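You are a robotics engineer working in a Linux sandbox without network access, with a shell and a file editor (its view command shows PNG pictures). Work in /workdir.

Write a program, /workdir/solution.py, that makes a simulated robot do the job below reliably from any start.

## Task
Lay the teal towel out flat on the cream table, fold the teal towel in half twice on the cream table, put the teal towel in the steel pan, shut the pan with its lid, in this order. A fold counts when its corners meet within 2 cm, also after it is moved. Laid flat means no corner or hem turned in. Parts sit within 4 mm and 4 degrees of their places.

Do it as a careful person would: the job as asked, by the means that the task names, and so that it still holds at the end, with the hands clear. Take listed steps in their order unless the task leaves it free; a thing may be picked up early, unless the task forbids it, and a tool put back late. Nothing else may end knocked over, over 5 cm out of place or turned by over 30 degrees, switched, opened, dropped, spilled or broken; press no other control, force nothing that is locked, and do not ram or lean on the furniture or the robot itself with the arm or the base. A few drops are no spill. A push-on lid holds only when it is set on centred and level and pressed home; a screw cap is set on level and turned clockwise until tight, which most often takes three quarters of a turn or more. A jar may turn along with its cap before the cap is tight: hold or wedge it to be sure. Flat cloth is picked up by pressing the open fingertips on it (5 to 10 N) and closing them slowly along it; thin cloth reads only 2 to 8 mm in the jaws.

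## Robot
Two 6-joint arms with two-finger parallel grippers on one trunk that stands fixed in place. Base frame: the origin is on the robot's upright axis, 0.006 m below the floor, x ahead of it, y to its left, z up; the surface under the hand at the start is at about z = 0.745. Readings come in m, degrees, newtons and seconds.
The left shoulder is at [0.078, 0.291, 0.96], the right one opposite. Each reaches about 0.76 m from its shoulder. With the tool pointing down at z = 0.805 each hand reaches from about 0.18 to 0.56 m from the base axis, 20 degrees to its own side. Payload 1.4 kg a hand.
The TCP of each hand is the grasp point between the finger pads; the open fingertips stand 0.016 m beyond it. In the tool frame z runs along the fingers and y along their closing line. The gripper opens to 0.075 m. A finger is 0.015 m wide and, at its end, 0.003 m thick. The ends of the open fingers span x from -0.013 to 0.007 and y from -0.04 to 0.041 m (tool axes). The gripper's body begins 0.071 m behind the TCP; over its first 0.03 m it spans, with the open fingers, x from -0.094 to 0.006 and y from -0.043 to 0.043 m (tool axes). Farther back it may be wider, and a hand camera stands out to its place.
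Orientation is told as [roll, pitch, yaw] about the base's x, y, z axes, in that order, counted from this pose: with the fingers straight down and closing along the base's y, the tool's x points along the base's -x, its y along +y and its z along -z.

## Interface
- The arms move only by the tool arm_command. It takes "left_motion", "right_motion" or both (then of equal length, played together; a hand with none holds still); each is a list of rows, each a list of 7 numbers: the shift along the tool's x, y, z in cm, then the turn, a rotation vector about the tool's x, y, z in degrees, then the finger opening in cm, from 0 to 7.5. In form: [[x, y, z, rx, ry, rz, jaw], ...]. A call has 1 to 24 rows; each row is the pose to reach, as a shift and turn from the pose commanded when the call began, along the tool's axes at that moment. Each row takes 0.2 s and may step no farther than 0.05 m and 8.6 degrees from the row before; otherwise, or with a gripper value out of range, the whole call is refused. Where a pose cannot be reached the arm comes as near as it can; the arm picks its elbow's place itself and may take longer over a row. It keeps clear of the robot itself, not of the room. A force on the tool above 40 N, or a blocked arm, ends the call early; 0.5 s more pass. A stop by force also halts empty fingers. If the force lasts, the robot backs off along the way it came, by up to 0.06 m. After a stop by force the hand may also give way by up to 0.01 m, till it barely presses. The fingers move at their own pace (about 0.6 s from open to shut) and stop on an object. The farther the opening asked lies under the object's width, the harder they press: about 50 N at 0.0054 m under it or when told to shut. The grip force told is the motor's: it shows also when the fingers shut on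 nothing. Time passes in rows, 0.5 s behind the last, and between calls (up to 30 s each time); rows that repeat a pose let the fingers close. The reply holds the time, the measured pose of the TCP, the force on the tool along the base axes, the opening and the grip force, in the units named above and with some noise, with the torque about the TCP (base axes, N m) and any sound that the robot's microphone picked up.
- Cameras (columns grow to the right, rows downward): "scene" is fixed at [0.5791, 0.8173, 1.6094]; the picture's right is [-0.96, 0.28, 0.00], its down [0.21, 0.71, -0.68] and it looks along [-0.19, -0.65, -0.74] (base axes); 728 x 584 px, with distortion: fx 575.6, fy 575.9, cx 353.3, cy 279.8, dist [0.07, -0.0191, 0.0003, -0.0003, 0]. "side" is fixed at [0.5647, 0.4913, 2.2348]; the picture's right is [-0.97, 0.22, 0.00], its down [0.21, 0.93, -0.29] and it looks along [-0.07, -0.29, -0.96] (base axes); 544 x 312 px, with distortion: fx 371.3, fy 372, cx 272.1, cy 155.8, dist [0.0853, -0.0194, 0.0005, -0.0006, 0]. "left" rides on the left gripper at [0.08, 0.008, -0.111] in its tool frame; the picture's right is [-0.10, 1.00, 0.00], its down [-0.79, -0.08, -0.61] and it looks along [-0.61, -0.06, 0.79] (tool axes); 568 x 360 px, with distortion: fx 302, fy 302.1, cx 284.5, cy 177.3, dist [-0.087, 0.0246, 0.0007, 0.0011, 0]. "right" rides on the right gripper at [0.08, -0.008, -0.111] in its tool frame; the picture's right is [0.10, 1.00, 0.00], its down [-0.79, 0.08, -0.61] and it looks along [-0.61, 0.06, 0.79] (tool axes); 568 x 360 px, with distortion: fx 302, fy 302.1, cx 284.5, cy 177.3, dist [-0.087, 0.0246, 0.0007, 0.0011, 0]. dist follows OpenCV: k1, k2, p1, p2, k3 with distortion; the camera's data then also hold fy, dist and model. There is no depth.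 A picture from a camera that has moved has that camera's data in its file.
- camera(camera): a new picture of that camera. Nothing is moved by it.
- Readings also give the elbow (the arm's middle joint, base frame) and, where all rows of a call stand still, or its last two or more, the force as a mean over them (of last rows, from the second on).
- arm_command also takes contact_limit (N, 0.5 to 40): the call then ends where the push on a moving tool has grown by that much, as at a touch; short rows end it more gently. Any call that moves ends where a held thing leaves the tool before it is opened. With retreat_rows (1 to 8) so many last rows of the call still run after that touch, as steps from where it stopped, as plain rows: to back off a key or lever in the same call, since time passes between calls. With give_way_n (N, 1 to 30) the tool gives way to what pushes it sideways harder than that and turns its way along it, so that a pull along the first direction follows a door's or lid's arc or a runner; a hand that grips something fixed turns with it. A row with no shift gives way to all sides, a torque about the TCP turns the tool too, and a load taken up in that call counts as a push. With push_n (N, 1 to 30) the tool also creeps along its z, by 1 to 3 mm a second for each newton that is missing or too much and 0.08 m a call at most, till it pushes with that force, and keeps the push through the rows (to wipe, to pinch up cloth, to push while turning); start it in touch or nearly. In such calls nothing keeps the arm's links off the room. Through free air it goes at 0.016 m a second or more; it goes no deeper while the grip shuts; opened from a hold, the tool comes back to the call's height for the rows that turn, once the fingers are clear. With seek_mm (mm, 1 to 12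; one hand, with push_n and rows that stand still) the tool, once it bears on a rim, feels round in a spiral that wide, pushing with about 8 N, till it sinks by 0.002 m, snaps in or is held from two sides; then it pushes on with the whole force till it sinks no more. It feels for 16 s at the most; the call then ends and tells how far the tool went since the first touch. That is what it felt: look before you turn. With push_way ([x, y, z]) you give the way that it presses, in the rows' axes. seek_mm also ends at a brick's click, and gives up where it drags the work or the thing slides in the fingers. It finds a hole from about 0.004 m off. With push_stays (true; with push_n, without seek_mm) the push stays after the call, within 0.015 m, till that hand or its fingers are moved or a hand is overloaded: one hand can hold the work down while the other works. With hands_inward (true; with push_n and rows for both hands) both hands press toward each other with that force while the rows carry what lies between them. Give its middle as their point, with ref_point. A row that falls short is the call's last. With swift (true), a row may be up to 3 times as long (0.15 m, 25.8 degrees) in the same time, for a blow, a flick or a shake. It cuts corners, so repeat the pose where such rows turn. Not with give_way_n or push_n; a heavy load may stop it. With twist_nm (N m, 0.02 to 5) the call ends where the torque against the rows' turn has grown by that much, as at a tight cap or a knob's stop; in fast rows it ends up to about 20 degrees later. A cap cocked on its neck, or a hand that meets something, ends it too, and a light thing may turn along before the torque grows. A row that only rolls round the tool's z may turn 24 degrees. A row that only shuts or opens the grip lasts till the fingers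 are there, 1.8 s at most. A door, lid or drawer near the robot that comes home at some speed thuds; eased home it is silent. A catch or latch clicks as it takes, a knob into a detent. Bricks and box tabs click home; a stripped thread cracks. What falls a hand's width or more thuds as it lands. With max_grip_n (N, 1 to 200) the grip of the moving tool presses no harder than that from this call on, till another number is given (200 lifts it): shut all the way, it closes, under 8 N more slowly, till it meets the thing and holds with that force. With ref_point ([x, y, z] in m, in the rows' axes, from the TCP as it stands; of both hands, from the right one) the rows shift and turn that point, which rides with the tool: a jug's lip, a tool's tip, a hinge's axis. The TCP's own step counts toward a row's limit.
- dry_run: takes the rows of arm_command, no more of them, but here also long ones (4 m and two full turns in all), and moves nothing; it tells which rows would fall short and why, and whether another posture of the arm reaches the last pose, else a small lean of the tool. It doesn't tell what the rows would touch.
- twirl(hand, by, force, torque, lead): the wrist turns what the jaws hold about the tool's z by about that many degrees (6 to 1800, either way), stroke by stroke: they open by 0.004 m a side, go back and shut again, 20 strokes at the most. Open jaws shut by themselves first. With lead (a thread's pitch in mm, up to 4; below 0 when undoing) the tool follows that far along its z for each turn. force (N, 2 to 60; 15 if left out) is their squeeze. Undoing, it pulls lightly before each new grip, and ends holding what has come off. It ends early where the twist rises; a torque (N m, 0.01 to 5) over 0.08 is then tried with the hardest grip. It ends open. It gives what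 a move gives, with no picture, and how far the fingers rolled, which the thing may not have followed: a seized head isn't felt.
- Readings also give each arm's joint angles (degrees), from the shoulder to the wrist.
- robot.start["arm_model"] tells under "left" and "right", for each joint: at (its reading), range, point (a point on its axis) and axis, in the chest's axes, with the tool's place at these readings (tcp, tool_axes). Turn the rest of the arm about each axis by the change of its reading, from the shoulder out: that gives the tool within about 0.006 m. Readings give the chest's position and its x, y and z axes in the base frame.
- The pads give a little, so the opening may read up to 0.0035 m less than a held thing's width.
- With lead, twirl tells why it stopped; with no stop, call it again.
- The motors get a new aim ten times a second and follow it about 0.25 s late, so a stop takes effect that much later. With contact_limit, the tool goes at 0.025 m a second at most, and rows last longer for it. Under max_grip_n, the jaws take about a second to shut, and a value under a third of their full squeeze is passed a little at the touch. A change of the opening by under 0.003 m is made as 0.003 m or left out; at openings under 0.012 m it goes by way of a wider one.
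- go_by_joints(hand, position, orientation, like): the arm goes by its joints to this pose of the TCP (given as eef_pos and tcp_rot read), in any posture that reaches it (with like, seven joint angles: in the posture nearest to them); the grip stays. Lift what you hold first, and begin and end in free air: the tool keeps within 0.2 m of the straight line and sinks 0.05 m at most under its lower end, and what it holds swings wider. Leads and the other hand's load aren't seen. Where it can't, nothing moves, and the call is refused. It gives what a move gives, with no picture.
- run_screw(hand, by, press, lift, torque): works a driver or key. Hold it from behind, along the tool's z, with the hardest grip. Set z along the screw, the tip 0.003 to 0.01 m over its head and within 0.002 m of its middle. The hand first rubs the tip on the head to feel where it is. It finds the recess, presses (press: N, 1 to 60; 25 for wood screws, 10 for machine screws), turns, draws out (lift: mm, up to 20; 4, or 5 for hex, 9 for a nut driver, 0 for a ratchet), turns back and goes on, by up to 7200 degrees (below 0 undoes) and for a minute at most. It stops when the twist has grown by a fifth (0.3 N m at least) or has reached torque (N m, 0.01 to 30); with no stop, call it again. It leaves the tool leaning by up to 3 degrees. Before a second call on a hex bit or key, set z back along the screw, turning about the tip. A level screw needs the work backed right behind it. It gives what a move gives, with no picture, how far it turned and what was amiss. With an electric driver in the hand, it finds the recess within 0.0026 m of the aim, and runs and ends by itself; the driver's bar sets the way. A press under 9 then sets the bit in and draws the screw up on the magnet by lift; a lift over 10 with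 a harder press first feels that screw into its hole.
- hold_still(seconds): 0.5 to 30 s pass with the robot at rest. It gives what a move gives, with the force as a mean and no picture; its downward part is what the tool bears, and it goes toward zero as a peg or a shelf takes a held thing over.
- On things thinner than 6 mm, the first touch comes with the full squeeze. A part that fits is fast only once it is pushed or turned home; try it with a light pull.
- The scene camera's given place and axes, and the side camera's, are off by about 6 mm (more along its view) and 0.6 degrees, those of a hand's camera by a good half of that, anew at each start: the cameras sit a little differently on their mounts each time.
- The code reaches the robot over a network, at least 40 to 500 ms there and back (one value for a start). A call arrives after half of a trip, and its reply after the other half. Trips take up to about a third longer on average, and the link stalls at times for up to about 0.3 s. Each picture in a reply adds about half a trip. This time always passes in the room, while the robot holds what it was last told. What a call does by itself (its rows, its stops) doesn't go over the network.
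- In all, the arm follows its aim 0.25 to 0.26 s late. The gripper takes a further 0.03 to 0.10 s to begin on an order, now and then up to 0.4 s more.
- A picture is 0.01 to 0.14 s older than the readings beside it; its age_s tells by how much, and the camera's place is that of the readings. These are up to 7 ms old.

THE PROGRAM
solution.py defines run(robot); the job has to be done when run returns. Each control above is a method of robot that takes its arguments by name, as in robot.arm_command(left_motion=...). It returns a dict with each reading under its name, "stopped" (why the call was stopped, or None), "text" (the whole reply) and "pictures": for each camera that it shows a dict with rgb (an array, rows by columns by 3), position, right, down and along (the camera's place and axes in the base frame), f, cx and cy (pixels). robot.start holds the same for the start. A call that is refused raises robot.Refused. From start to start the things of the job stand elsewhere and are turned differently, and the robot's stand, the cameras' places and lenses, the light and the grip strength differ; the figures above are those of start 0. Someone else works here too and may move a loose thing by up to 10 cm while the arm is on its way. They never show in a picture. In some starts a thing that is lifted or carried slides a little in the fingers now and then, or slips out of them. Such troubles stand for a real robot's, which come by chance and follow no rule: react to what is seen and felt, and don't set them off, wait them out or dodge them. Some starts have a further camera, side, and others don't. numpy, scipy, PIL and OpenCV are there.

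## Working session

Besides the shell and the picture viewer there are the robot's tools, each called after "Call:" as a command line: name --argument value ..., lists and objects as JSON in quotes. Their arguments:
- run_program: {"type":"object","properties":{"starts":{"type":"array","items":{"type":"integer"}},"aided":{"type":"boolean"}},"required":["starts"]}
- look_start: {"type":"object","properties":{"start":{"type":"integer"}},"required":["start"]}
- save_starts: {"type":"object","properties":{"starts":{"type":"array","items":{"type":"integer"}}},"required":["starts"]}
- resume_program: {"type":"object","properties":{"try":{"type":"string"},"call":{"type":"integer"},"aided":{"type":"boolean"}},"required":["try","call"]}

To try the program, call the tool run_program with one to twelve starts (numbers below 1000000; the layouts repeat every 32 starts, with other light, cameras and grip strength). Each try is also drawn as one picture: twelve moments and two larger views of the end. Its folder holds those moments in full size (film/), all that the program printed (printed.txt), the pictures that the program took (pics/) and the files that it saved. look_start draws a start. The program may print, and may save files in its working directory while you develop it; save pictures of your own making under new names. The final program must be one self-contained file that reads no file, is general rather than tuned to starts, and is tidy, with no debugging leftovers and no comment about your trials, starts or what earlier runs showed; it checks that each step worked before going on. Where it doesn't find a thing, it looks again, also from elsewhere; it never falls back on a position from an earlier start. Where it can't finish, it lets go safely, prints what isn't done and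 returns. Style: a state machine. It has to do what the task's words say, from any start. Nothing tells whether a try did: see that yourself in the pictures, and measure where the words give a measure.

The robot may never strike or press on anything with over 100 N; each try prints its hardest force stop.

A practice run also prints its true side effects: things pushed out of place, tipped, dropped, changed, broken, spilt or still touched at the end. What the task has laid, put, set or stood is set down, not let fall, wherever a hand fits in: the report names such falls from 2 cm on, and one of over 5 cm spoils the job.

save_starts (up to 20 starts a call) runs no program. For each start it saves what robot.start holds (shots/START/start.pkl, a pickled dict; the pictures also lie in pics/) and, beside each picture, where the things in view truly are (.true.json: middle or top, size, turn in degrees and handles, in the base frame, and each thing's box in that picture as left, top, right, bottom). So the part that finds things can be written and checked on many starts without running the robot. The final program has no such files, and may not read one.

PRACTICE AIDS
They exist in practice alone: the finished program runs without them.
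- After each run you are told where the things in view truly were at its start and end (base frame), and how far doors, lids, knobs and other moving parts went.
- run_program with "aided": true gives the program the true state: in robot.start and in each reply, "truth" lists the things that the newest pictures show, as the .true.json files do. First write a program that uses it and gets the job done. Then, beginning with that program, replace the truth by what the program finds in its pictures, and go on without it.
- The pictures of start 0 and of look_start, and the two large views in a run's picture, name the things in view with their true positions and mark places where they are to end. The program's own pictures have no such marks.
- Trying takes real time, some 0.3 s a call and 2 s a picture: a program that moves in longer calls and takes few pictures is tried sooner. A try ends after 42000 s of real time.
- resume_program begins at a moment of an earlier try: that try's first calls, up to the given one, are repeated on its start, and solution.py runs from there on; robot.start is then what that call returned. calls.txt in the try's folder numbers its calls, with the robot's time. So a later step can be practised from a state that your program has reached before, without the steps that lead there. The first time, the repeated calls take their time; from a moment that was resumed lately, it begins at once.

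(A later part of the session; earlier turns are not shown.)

View /workdir/dev/t.png

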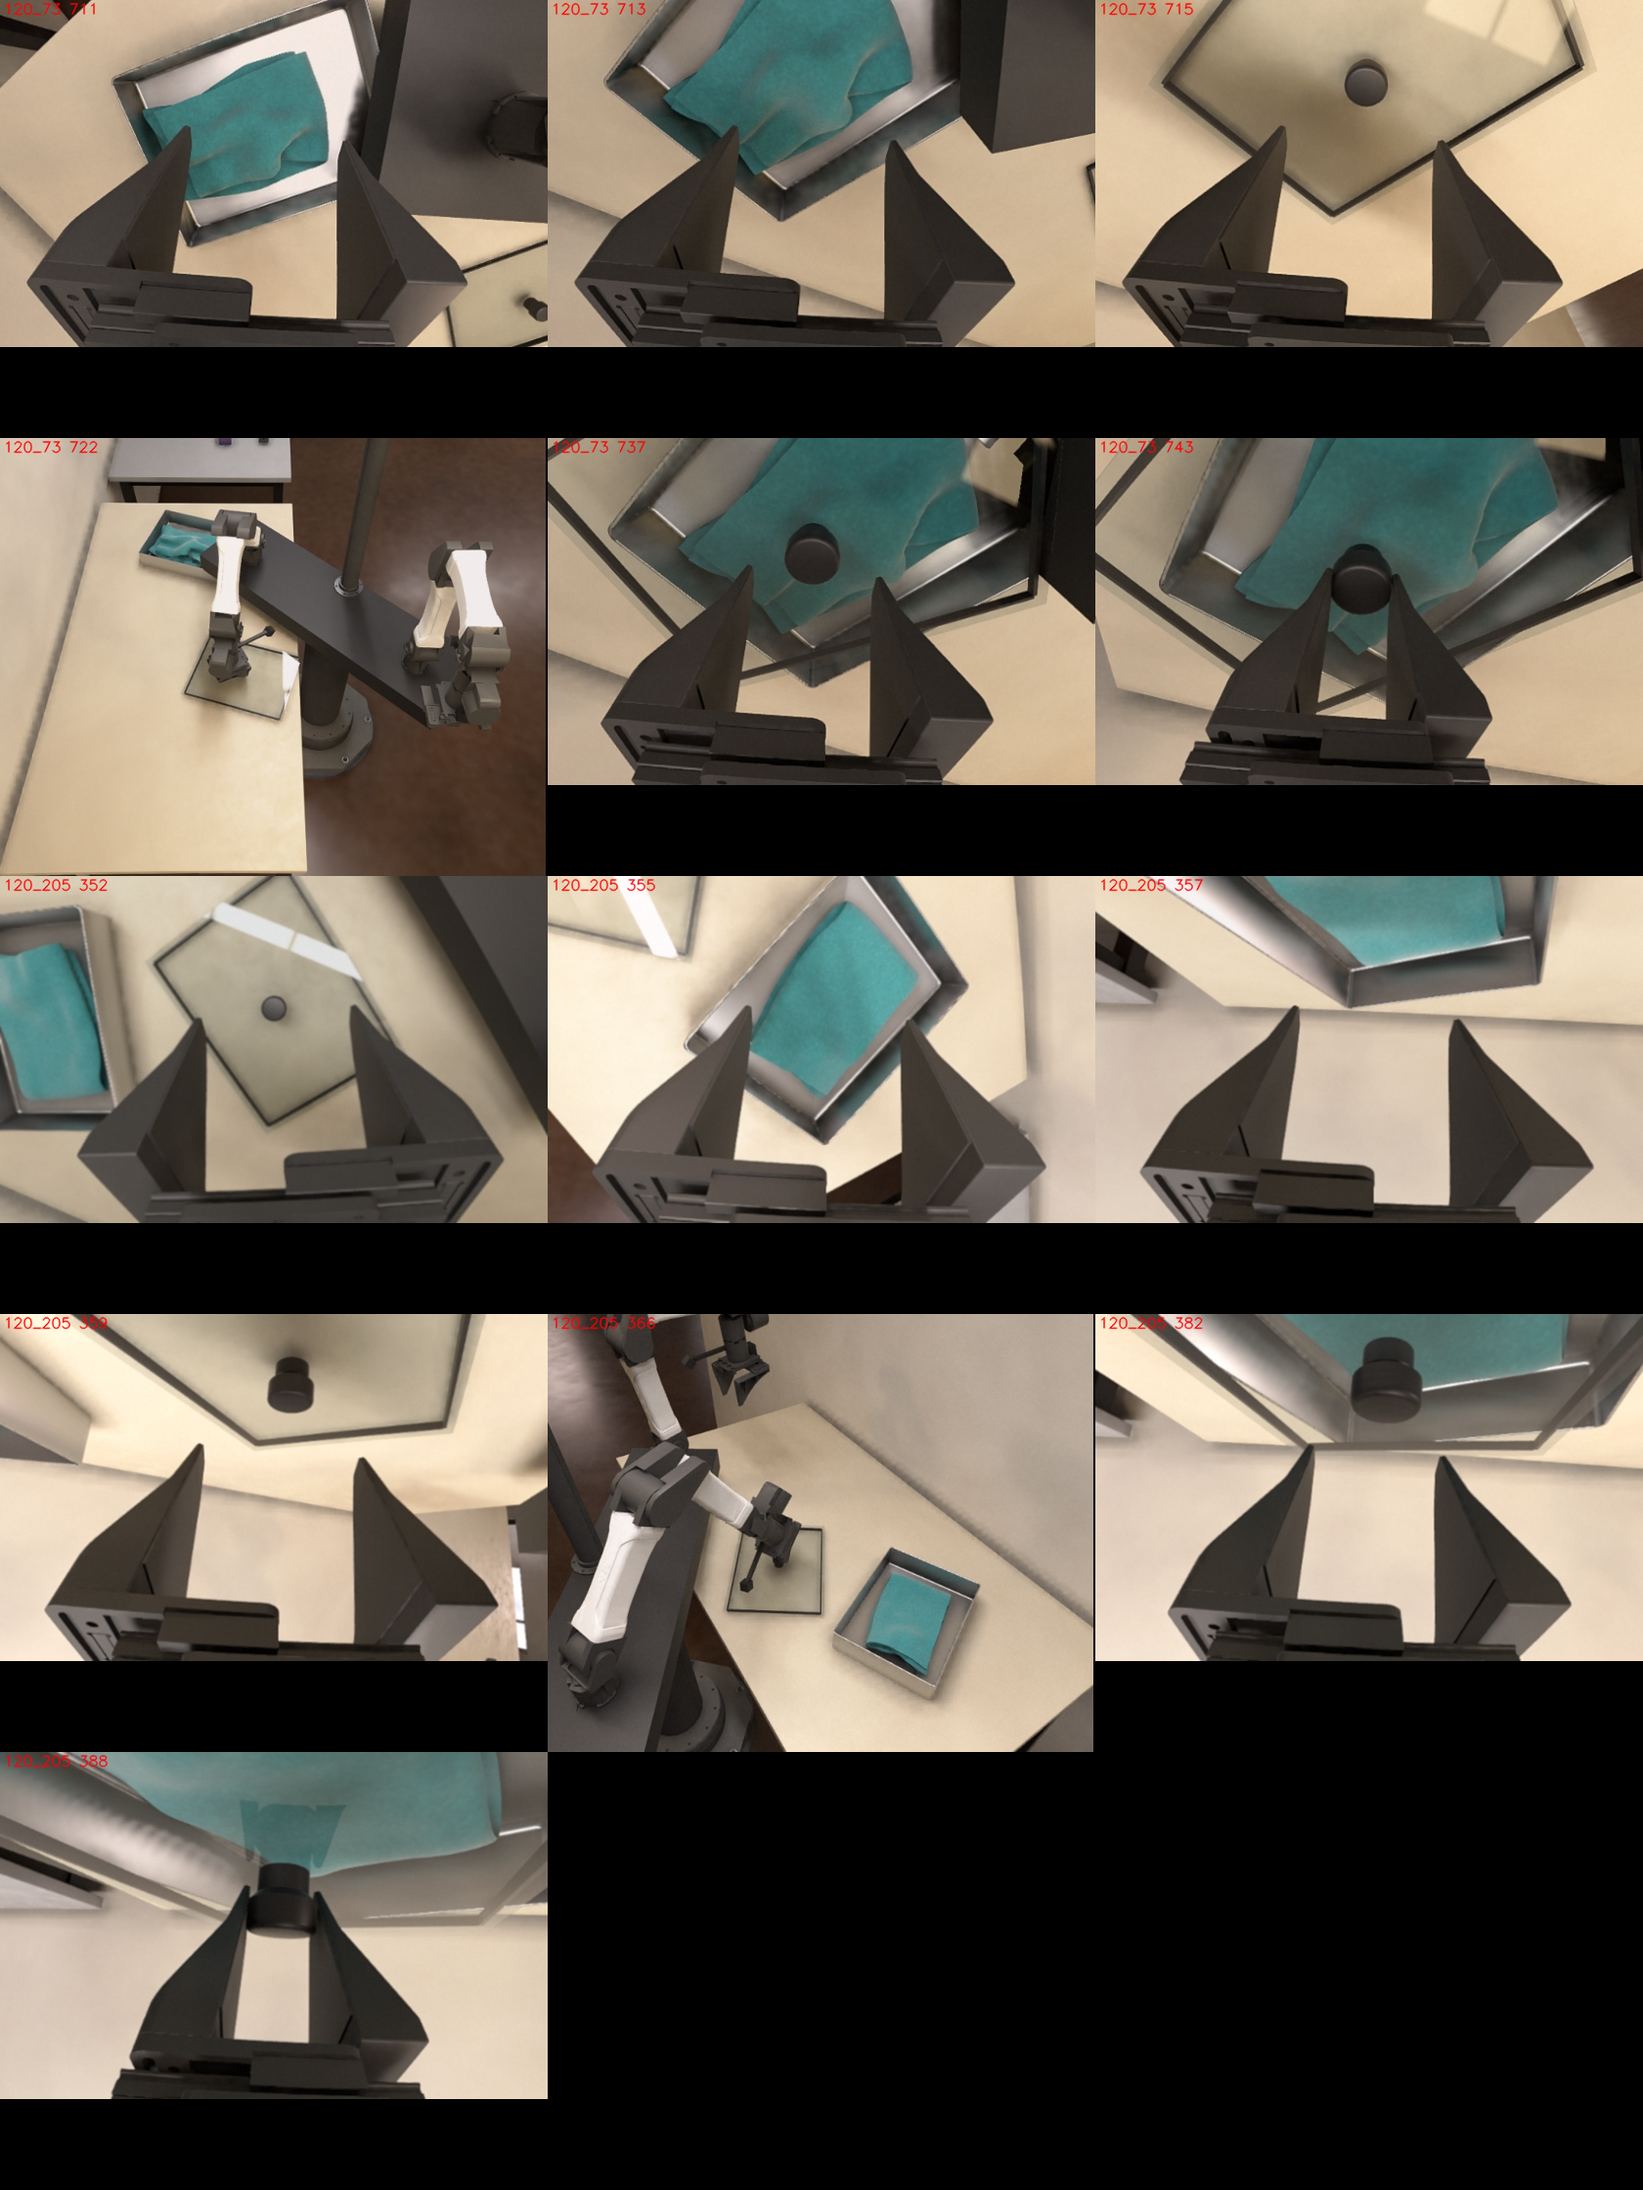

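```bash
cd /workdir && cat src/75_lid.py
```

```text
# ---------------------------------------------------------------- handling the lid

@dataclass
class LidMove:
    """One hand takes the lid by its knob with this grip and sets it down at the goal."""
    cost: float
    hand: str
    grip: Pose
    goal: Pose


class Lid:
    """Moving the lid about the table and onto the pan."""

    KNOB_HEIGHT, LIP_HEIGHT, LOW, HIGH = 0.032, 0.008, 0.023, 0.085
    KNOB_WIDTHS = (0.022, 0.036)

    def __init__(self, body, scene, hands):
        self.body, self.scene, self.hands = body, scene, hands
        self.held = None        # the lid's pose in the hand
        self.taken_from = None  # where it lay when it was picked up
        self.parkings = 0       # how often in a row it has been moved aside

    def knob_pose(self, place, yaw, lean):
        return Pose(place.p + UP * self.KNOB_HEIGHT, tool_axes(place.yaw + yaw * DEG, lean * DEG))

    def grips(self, place):
        """How awkward each grip (hand, yaw on the lid, lean; in degrees) is that can be made at a place."""
        found = {}
        for hand, yaw, lean in itertools.product(HANDS, range(0, 360, 15), range(-24, 49, 8)):
            pose = self.knob_pose(place, yaw, lean)
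            if (all(self.body.reaches(hand, pose.shifted(UP * rise), 5 * DEG) for rise in (-0.01, 0.04))
                    and self.scene.gap_to_things(pose, JAW_OPEN, ["pan"]) > 0.008):
                sway, roll = np.abs(posture_for(hand, pose)[4:])
                found[hand, yaw, lean] = max(lean, -2 * lean) * DEG + 0.5 * sway + 0.1 * roll + 20 * max(0.0, 0.04 - deck_gap(pose))
        return found

    def plan(self, place, goal, here, there):
        """The easiest move between two places with these grips; a half turn of the lid makes no difference."""
        moves = [(cost + there[hand, (yaw + flip) % 360, lean] + 0.1 * abs(wrap(goal.yaw + flip * DEG - place.yaw)),
                  hand, yaw, lean, flip)
                 for (hand, yaw, lean), cost in here.items() for flip in (0, 180) if (hand, (yaw + flip) % 360, lean) in there]
        if not moves:
            return None
        cost, hand, yaw, lean, flip = min(moves)
        return LidMove(cost, hand, self.knob_pose(place, yaw, lean), level_pose(goal.p, goal.p[2], goal.yaw + flip * DEG))

    def plan_parking(self, site, towel):
        """A move that takes the lid away from the site; None if it is as well placed as it can be."""
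        scene, lid = self.scene, self.scene.places["lid"]
        centre, size, angle = cv2.minAreaRect((1000 * towel.cells).astype(np.float32))
        heap = (level_pose(np.array(centre) / 1000, 0, angle * DEG), np.array(size) / 2000)

        def costs(centres, twist):
            rim = centres[:, None] + border((0, 0), lid.yaw + twist, OUTER_HALF)
            to_site, to_edge = outside(site, TOWEL_HALF, rim).min(axis=1), -outside(scene.table, TABLE_HALF, rim).max(axis=1)
            lacks = [(4, 0.025 - to_site), (1, 0.11 - to_site), (1.5, 0.015 - to_edge), (10, -0.04 - to_edge),
                     (0.05, length(centres - lid.p[:2])), (0.3, length(centres - SHOULDER["left"][:2]) - 0.43)]
            free = np.minimum(outside(*heap, rim), outside(scene.places["pan"], OUTER_HALF, rim)).min(axis=1) > 0.01
            return sum(weight * np.maximum(lack, 0) for weight, lack in lacks) + 0.02 * abs(twist), free

        grid = plan_grid(SHOULDER["left"], 0, 0.64, 0.015).reshape(-1, 2)
        grid = grid[(length(grid - SHOULDER["left"][:2]) < 0.62) & (outside(scene.table, TABLE_HALF, grid) < -0.07)]
        options = []
        for twist in np.arange(-90, 90, 7.5) * DEG:
            cost, free = costs(grid, twist)
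            options += [(value, *point, twist) for value, point in zip(cost[free], grid[free])]
        as_it_is, here = costs(lid.p[None, :2], 0.0)[0][0], self.grips(lid)
        for cost, x, y, twist in sorted(options)[:160:4]:
            if cost > as_it_is - 0.035 * 2 ** self.parkings:
                break
            goal = level_pose((x, y), scene.table_z, lid.yaw + twist)
            move = self.plan(lid, goal, here, self.grips(goal))
            if move:
                self.parkings += 1
                return move
        self.parkings = 0
        return None

    def seat(self):
        """Where the lid is when it shuts the pan."""
        return self.scene.places["pan"].shifted(UP * (FRAMES["pan"].height - self.LIP_HEIGHT))

    def plan_to_pan(self):
        lid = self.scene.places["lid"]
        return self.plan(lid, self.seat(), self.grips(lid), self.grips(self.seat()))

    def plan_relay(self, direct):
        """A move to between the hands that makes the move onto the pan easier than that one; None if there is none."""
        scene, lid, seat = self.scene, self.scene.places["lid"], self.seat()
        centres = plan_grid((0.45, 0.05), 0, 0.3, 0.01).reshape(-1, 2)
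        here, on_pan = self.grips(lid), self.grips(seat)
        options = []
        for yaw in seat.yaw + np.arange(0, 180, 15) * DEG:
            rim = centres[:, None] + border((0, 0), yaw, OUTER_HALF)
            free = centres[(outside(seat, OUTER_HALF, centres) > 0.21) & (centres[:, 0] > 0.36)
                           & (outside(scene.table, TABLE_HALF, rim).max(axis=1) < 0)]
            goal = level_pose(free[length(free - [0.3, -0.02]).argmin()], scene.table_z, yaw)
            there = self.grips(goal)
            first, second = self.plan(lid, goal, here, there), self.plan(goal, seat, there, on_pan)
            if first and (direct is None or second and second.cost < direct.cost - 0.35):
                options.append((first.cost + 3 * (second.cost if second else 10), first))
        return min(options, key=lambda option: option[0], default=(0, None))[1]

    def look_from_above(self, hand, grip, name, place):
        """A thing's place as seen from just above a grip on it, where the arm errs as it will at the grip."""
        body, known = self.body, self.scene.places[name]
        above = body.reaching_pose(hand, grip.to_base(TIP - [0, 0, 0.08]) + UP * 0.02, grip.axes)
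        body.travel({hand: posture_for(hand, above), OTHER[hand]: rest_posture(OTHER[hand], 40 * DEG)}, JAW_OPEN)
        if not self.scene.locate(name, [body.look(hand)]):
            self.scene.find(name)
            body.go_to(hand, above)
        seen = self.scene.places[name]
        if length(seen.p - known.p) > 0.02:
            raise StepFailed(f"the {name} has been moved")
        return level_pose(seen.p, place.p[2], place.yaw + wrap(seen.yaw - place.yaw, np.pi))

    def grasp(self, hand, grip):
        body = self.body
        body.sink(hand, grip, 0.065, (0.045, 0.025, 0.01, 0.0))
        body.play({hand: [(None, 0.035), (None, 0.0), (None, 0.0)]}, max_grip_n=50)
        if not self.KNOB_WIDTHS[0] < body.opening(hand) < self.KNOB_WIDTHS[1]:
            self.release(hand)
            raise StepFailed("the fingers missed the lid's knob")

    def take(self, move):
        """Grip the knob and lift the lid a little."""
        body, hand, known = self.body, move.hand, self.scene.places["lid"]
        lid = self.look_from_above(hand, move.grip, "lid", known)
        self.grasp(hand, move.grip.shifted(lid.p - known.p))
        self.held, self.taken_from = body.pose(hand).inverse() @ lid, lid
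        self.held.p[1] = 0.0
        self.hands.guide({hand: [body.aimed_pose(hand).shifted(UP * self.LOW)]}, 0.3)

    def check_hold(self, hand):
        """See by the hand's camera whether the lid has turned in the fingers."""
        picture, pose = self.body.look(hand), self.body.pose(hand)
        guess = pose @ self.held
        fits = [refine_place([picture], "lid", guess @ level_pose((0, 0), 0, twist * DEG), (14, 8, 4, 3), free=True)
                for twist in (0, -7, 7)]
        place, share = max(fits, key=lambda fit: fit[1])
        dbg_lid("in_hand", place, share, guess)
        if share > self.scene.LIKELY:
            self.held = self.held @ level_pose((0, 0), 0, wrap(place.yaw - guess.yaw))

    def gap_to_robot(self, place):
        return box_gap(at_height(border(place.p, place.yaw, OUTER_HALF), place.p[2] + 0.01), 0, DECK)

    def swing(self, hand, goal, height):
        """Carry the lid level to over the goal, at that height over the table."""
        body, grip = self.body, self.held.inverse()
        start = body.aimed_pose(hand) @ self.held
        ends = [posture_for(hand, place @ grip) for place in (start, goal)]
        rough = (ends[1][0] - ends[1][5]) - (ends[0][0] - ends[0][5])
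        twist = rough + wrap(goal.yaw - start.yaw - rough)
        poses = []
        for share in np.linspace(0, 1, 12):
            pose = level_pose(start.p + share * (goal.p - start.p), self.scene.table_z + height, start.yaw + share * twist) @ grip
            outward = unit(at_height(pose.p - SHOULDER[hand], 0))
            detours = (pose.shifted(outward * way) for way in sorted(np.arange(-0.1, 0.2, 0.01), key=abs))
            poses.append(next((p for p in detours if body.reaches(hand, p) and self.gap_to_robot(p @ self.held) > 0.012), pose))
        self.hands.guide({hand: poses}, 0.5)

    def release(self, hand):
        self.open_gently(hand)
        self.rise(hand)

    def open_gently(self, hand):
        self.body.play({hand: [(None, self.body.opening(hand) + 0.006), (None, 0.06), (None, 0.06)]})

    def rise(self, hand):
        for way in (0.05, 0.06):
            pose = self.body.aimed_pose(hand)
            self.body.move({hand: [(self.body.reaching_pose(hand, pose.to_base(TIP) + UP * way, pose.axes), None)]}, 0.4)

    def set_down(self, hand, goal, height):
        self.swing(hand, goal, height)
        self.scene.places["lid"] = goal
        self.body.play({hand: [(goal.shifted(-0.003 * UP) @ self.held.inverse(), None)]}, 0.15)
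        self.release(hand)

    def shift(self, move):
        """Move the lid to another place on the table."""
        self.take(move)
        self.set_down(move.hand, move.goal, self.LOW)

    def put_back(self, hand):
        if self.held is not None:
            self.set_down(hand, self.taken_from, self.HIGH)

    def lies_on_table(self):
        """Whether the lid is seen beside the pan, near its last place."""
        scene, centre = self.scene, self.scene.places["lid"].p
        if not scene.locate("lid", [scene.view(scene.nearer_hand(centre), centre, 0.45)]):
            return False
        lid = scene.places["lid"]
        return outside(scene.places["pan"], OUTER_HALF, border(lid.p, lid.yaw, OUTER_HALF)).min() > -0.01

    def knob_over_pan(self):
        """The knob's place if the lid lies on the pan or leans on it, else None."""
        pan = self.scene.places["pan"]
        pictures = self.scene.tour("right", [(self.seat().p, 3)]) + [self.scene.view("right", pan.p, 0.45)]
        knob = find_knob(pictures, pan.p, pan.p[2] + np.arange(0.03, 0.115, 0.005))
        return knob if knob is not None and knob[2] > pan.p[2] + 0.048 else None

    def take_off(self, knob, spot):
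        """Take a lid that lies askew to this spot of the table, which sets it level."""
        body, hand = self.body, "right"
        grip = body.reaching_pose(hand, knob - 0.018 * UP, tool_axes(bearing(knob - SHOULDER[hand])))
        body.go_to(hand, grip.shifted(0.1 * UP), JAW_OPEN)
        self.grasp(hand, grip)
        self.held, self.taken_from = None, None
        high = self.scene.table_z + 0.15
        self.hands.carry({hand: [at_height(knob, high), at_height(spot, high), at_height(spot, self.scene.table_z + 0.014)]}, 0.3)
        self.scene.places["lid"] = level_pose(spot, self.scene.table_z, 0)
        self.release(hand)

    def bear_down(self, hand, force, strokes):
        """Push the lid down through strokes (x, y, twist); gives the height at which it ends."""
        pose = self.body.aimed_pose(hand)
        rows = [(pose @ self.held @ level_pose((x, y), 0, twist) @ self.held.inverse(), None) for x, y, twist in strokes]
        self.body.play({hand: rows}, 0.1, push_n=force, push_way=(-pose.axes[2]).tolist())
        if not self.body.holds(hand):
            raise StepFailed("the lid slipped out of the fingers")
        return self.body.pose(hand).p[2]

    def rest(self, hand, place):
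        """Set the lid on the pan's rim, over that place; gives the height at which it rests."""
        self.body.sink(hand, place @ self.held.inverse(), None, self.LIP_HEIGHT + np.array([0.012, 0.004, -0.004]))
        return self.bear_down(hand, 3, [(0, 0, 0)] * 7)

    def slide_home(self, hand, seat, way, on_rim):
        """From short of its seat, rub the lid sideways until its lip sinks between the long walls; then slide it along."""
        self.hands.ease_off(hand, on_rim + 0.012)
        sunk = on_rim - self.rest(hand, seat @ level_pose((0, -way * 0.016), 0, 0))
        for beat in (3, 4, 5, 6):
            if sunk < 0.003 or beat == 3:
                sunk = on_rim - self.bear_down(hand, 3, [((0.011 + 0.002 * beat) * np.sin(phase), 0, beat * DEG * np.sin(beat * phase))
                                                         for phase in np.arange(1, 17) * np.pi / 8])
                dbg_rel("rub", sunk, seat)
        deep_steps = 0
        for step in range(12):
            if deep_steps < 4:
                sunk = on_rim - self.bear_down(hand, 3, [(0.002 * (-1) ** step, way * 0.002, 0), (0, way * 0.004, 0)])
                deep_steps += sunk > 0.0063
        dbg_rel("slid", sunk, seat)
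        strain = (self.body.aimed_pose(hand).p - self.body.pose(hand).p) @ seat.axes
        self.bear_down(hand, 15, [(*-strain[:2], 0)] * 6)
        self.bear_down(hand, 3, [(0, 0, 0)] * 6)

    def feel_glass(self, hand, grip):
        """Let go of the knob and press the fingertips on the glass around it; gives the height at which they stop.

        With the knob in the fingers, the play in the joints blurs this height too much.
        """
        body, jaw = self.body, 0.06
        self.open_gently(hand)
        self.hands.ease_off(hand, grip.p[2] + 0.03, jaw)
        body.sink(hand, grip, jaw, (0.04, 0.02, 0.008, -0.004))
        body.play({hand: [(None, jaw)] * 12}, push_n=8, push_way=(-grip.axes[2]).tolist())
        height = body.pose(hand).p[2]
        self.hands.ease_off(hand, grip.p[2] + 0.045, jaw)
        return height

    def shut(self, move):
        """Rest the lid askew on the pan to feel its height there, then work it in until it is lower by its lip."""
        body, hand = self.body, move.hand
        seat = self.look_from_above(hand, move.goal @ self.scene.places["lid"].inverse() @ move.grip, "pan", move.goal)
        self.take(move)
        if self.scene.has_moved("pan"):
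            raise StepFailed("the pan has been moved")
        self.swing(hand, seat, self.HIGH)
        askew = max((seat @ level_pose((0, 0), 0, twist * DEG) for twist in (-12, 12)),
                    key=lambda place: min(slack(posture_for(hand, place @ self.held.inverse())), 20 * self.gap_to_robot(place)))
        on_rim, probe = self.rest(hand, askew), seat @ self.held.inverse()
        grip = Pose(body.pose(hand).p, (askew @ self.held.inverse()).axes)
        glass = self.feel_glass(hand, Pose(at_height(grip.p, probe.p[2] + self.LIP_HEIGHT), probe.axes))
        dbg_rel("glass", glass - self.scene.table_z, seat)
        for way in (1, -1, 1, -1):
            self.grasp(hand, grip)
            self.check_hold(hand)
            self.slide_home(hand, seat, way, on_rim)
            grip = Pose(at_height(body.pose(hand).p, probe.p[2]), (seat @ self.held.inverse()).axes)
            sunk = glass - self.feel_glass(hand, Pose(grip.p, probe.axes))
            dbg_rel("felt", sunk, seat)
            if 0.006 < sunk < 0.012:
                self.rise(hand)
                return
        self.grasp(hand, grip)
        raise StepFailed("the lid didn't sink into the pan")
```

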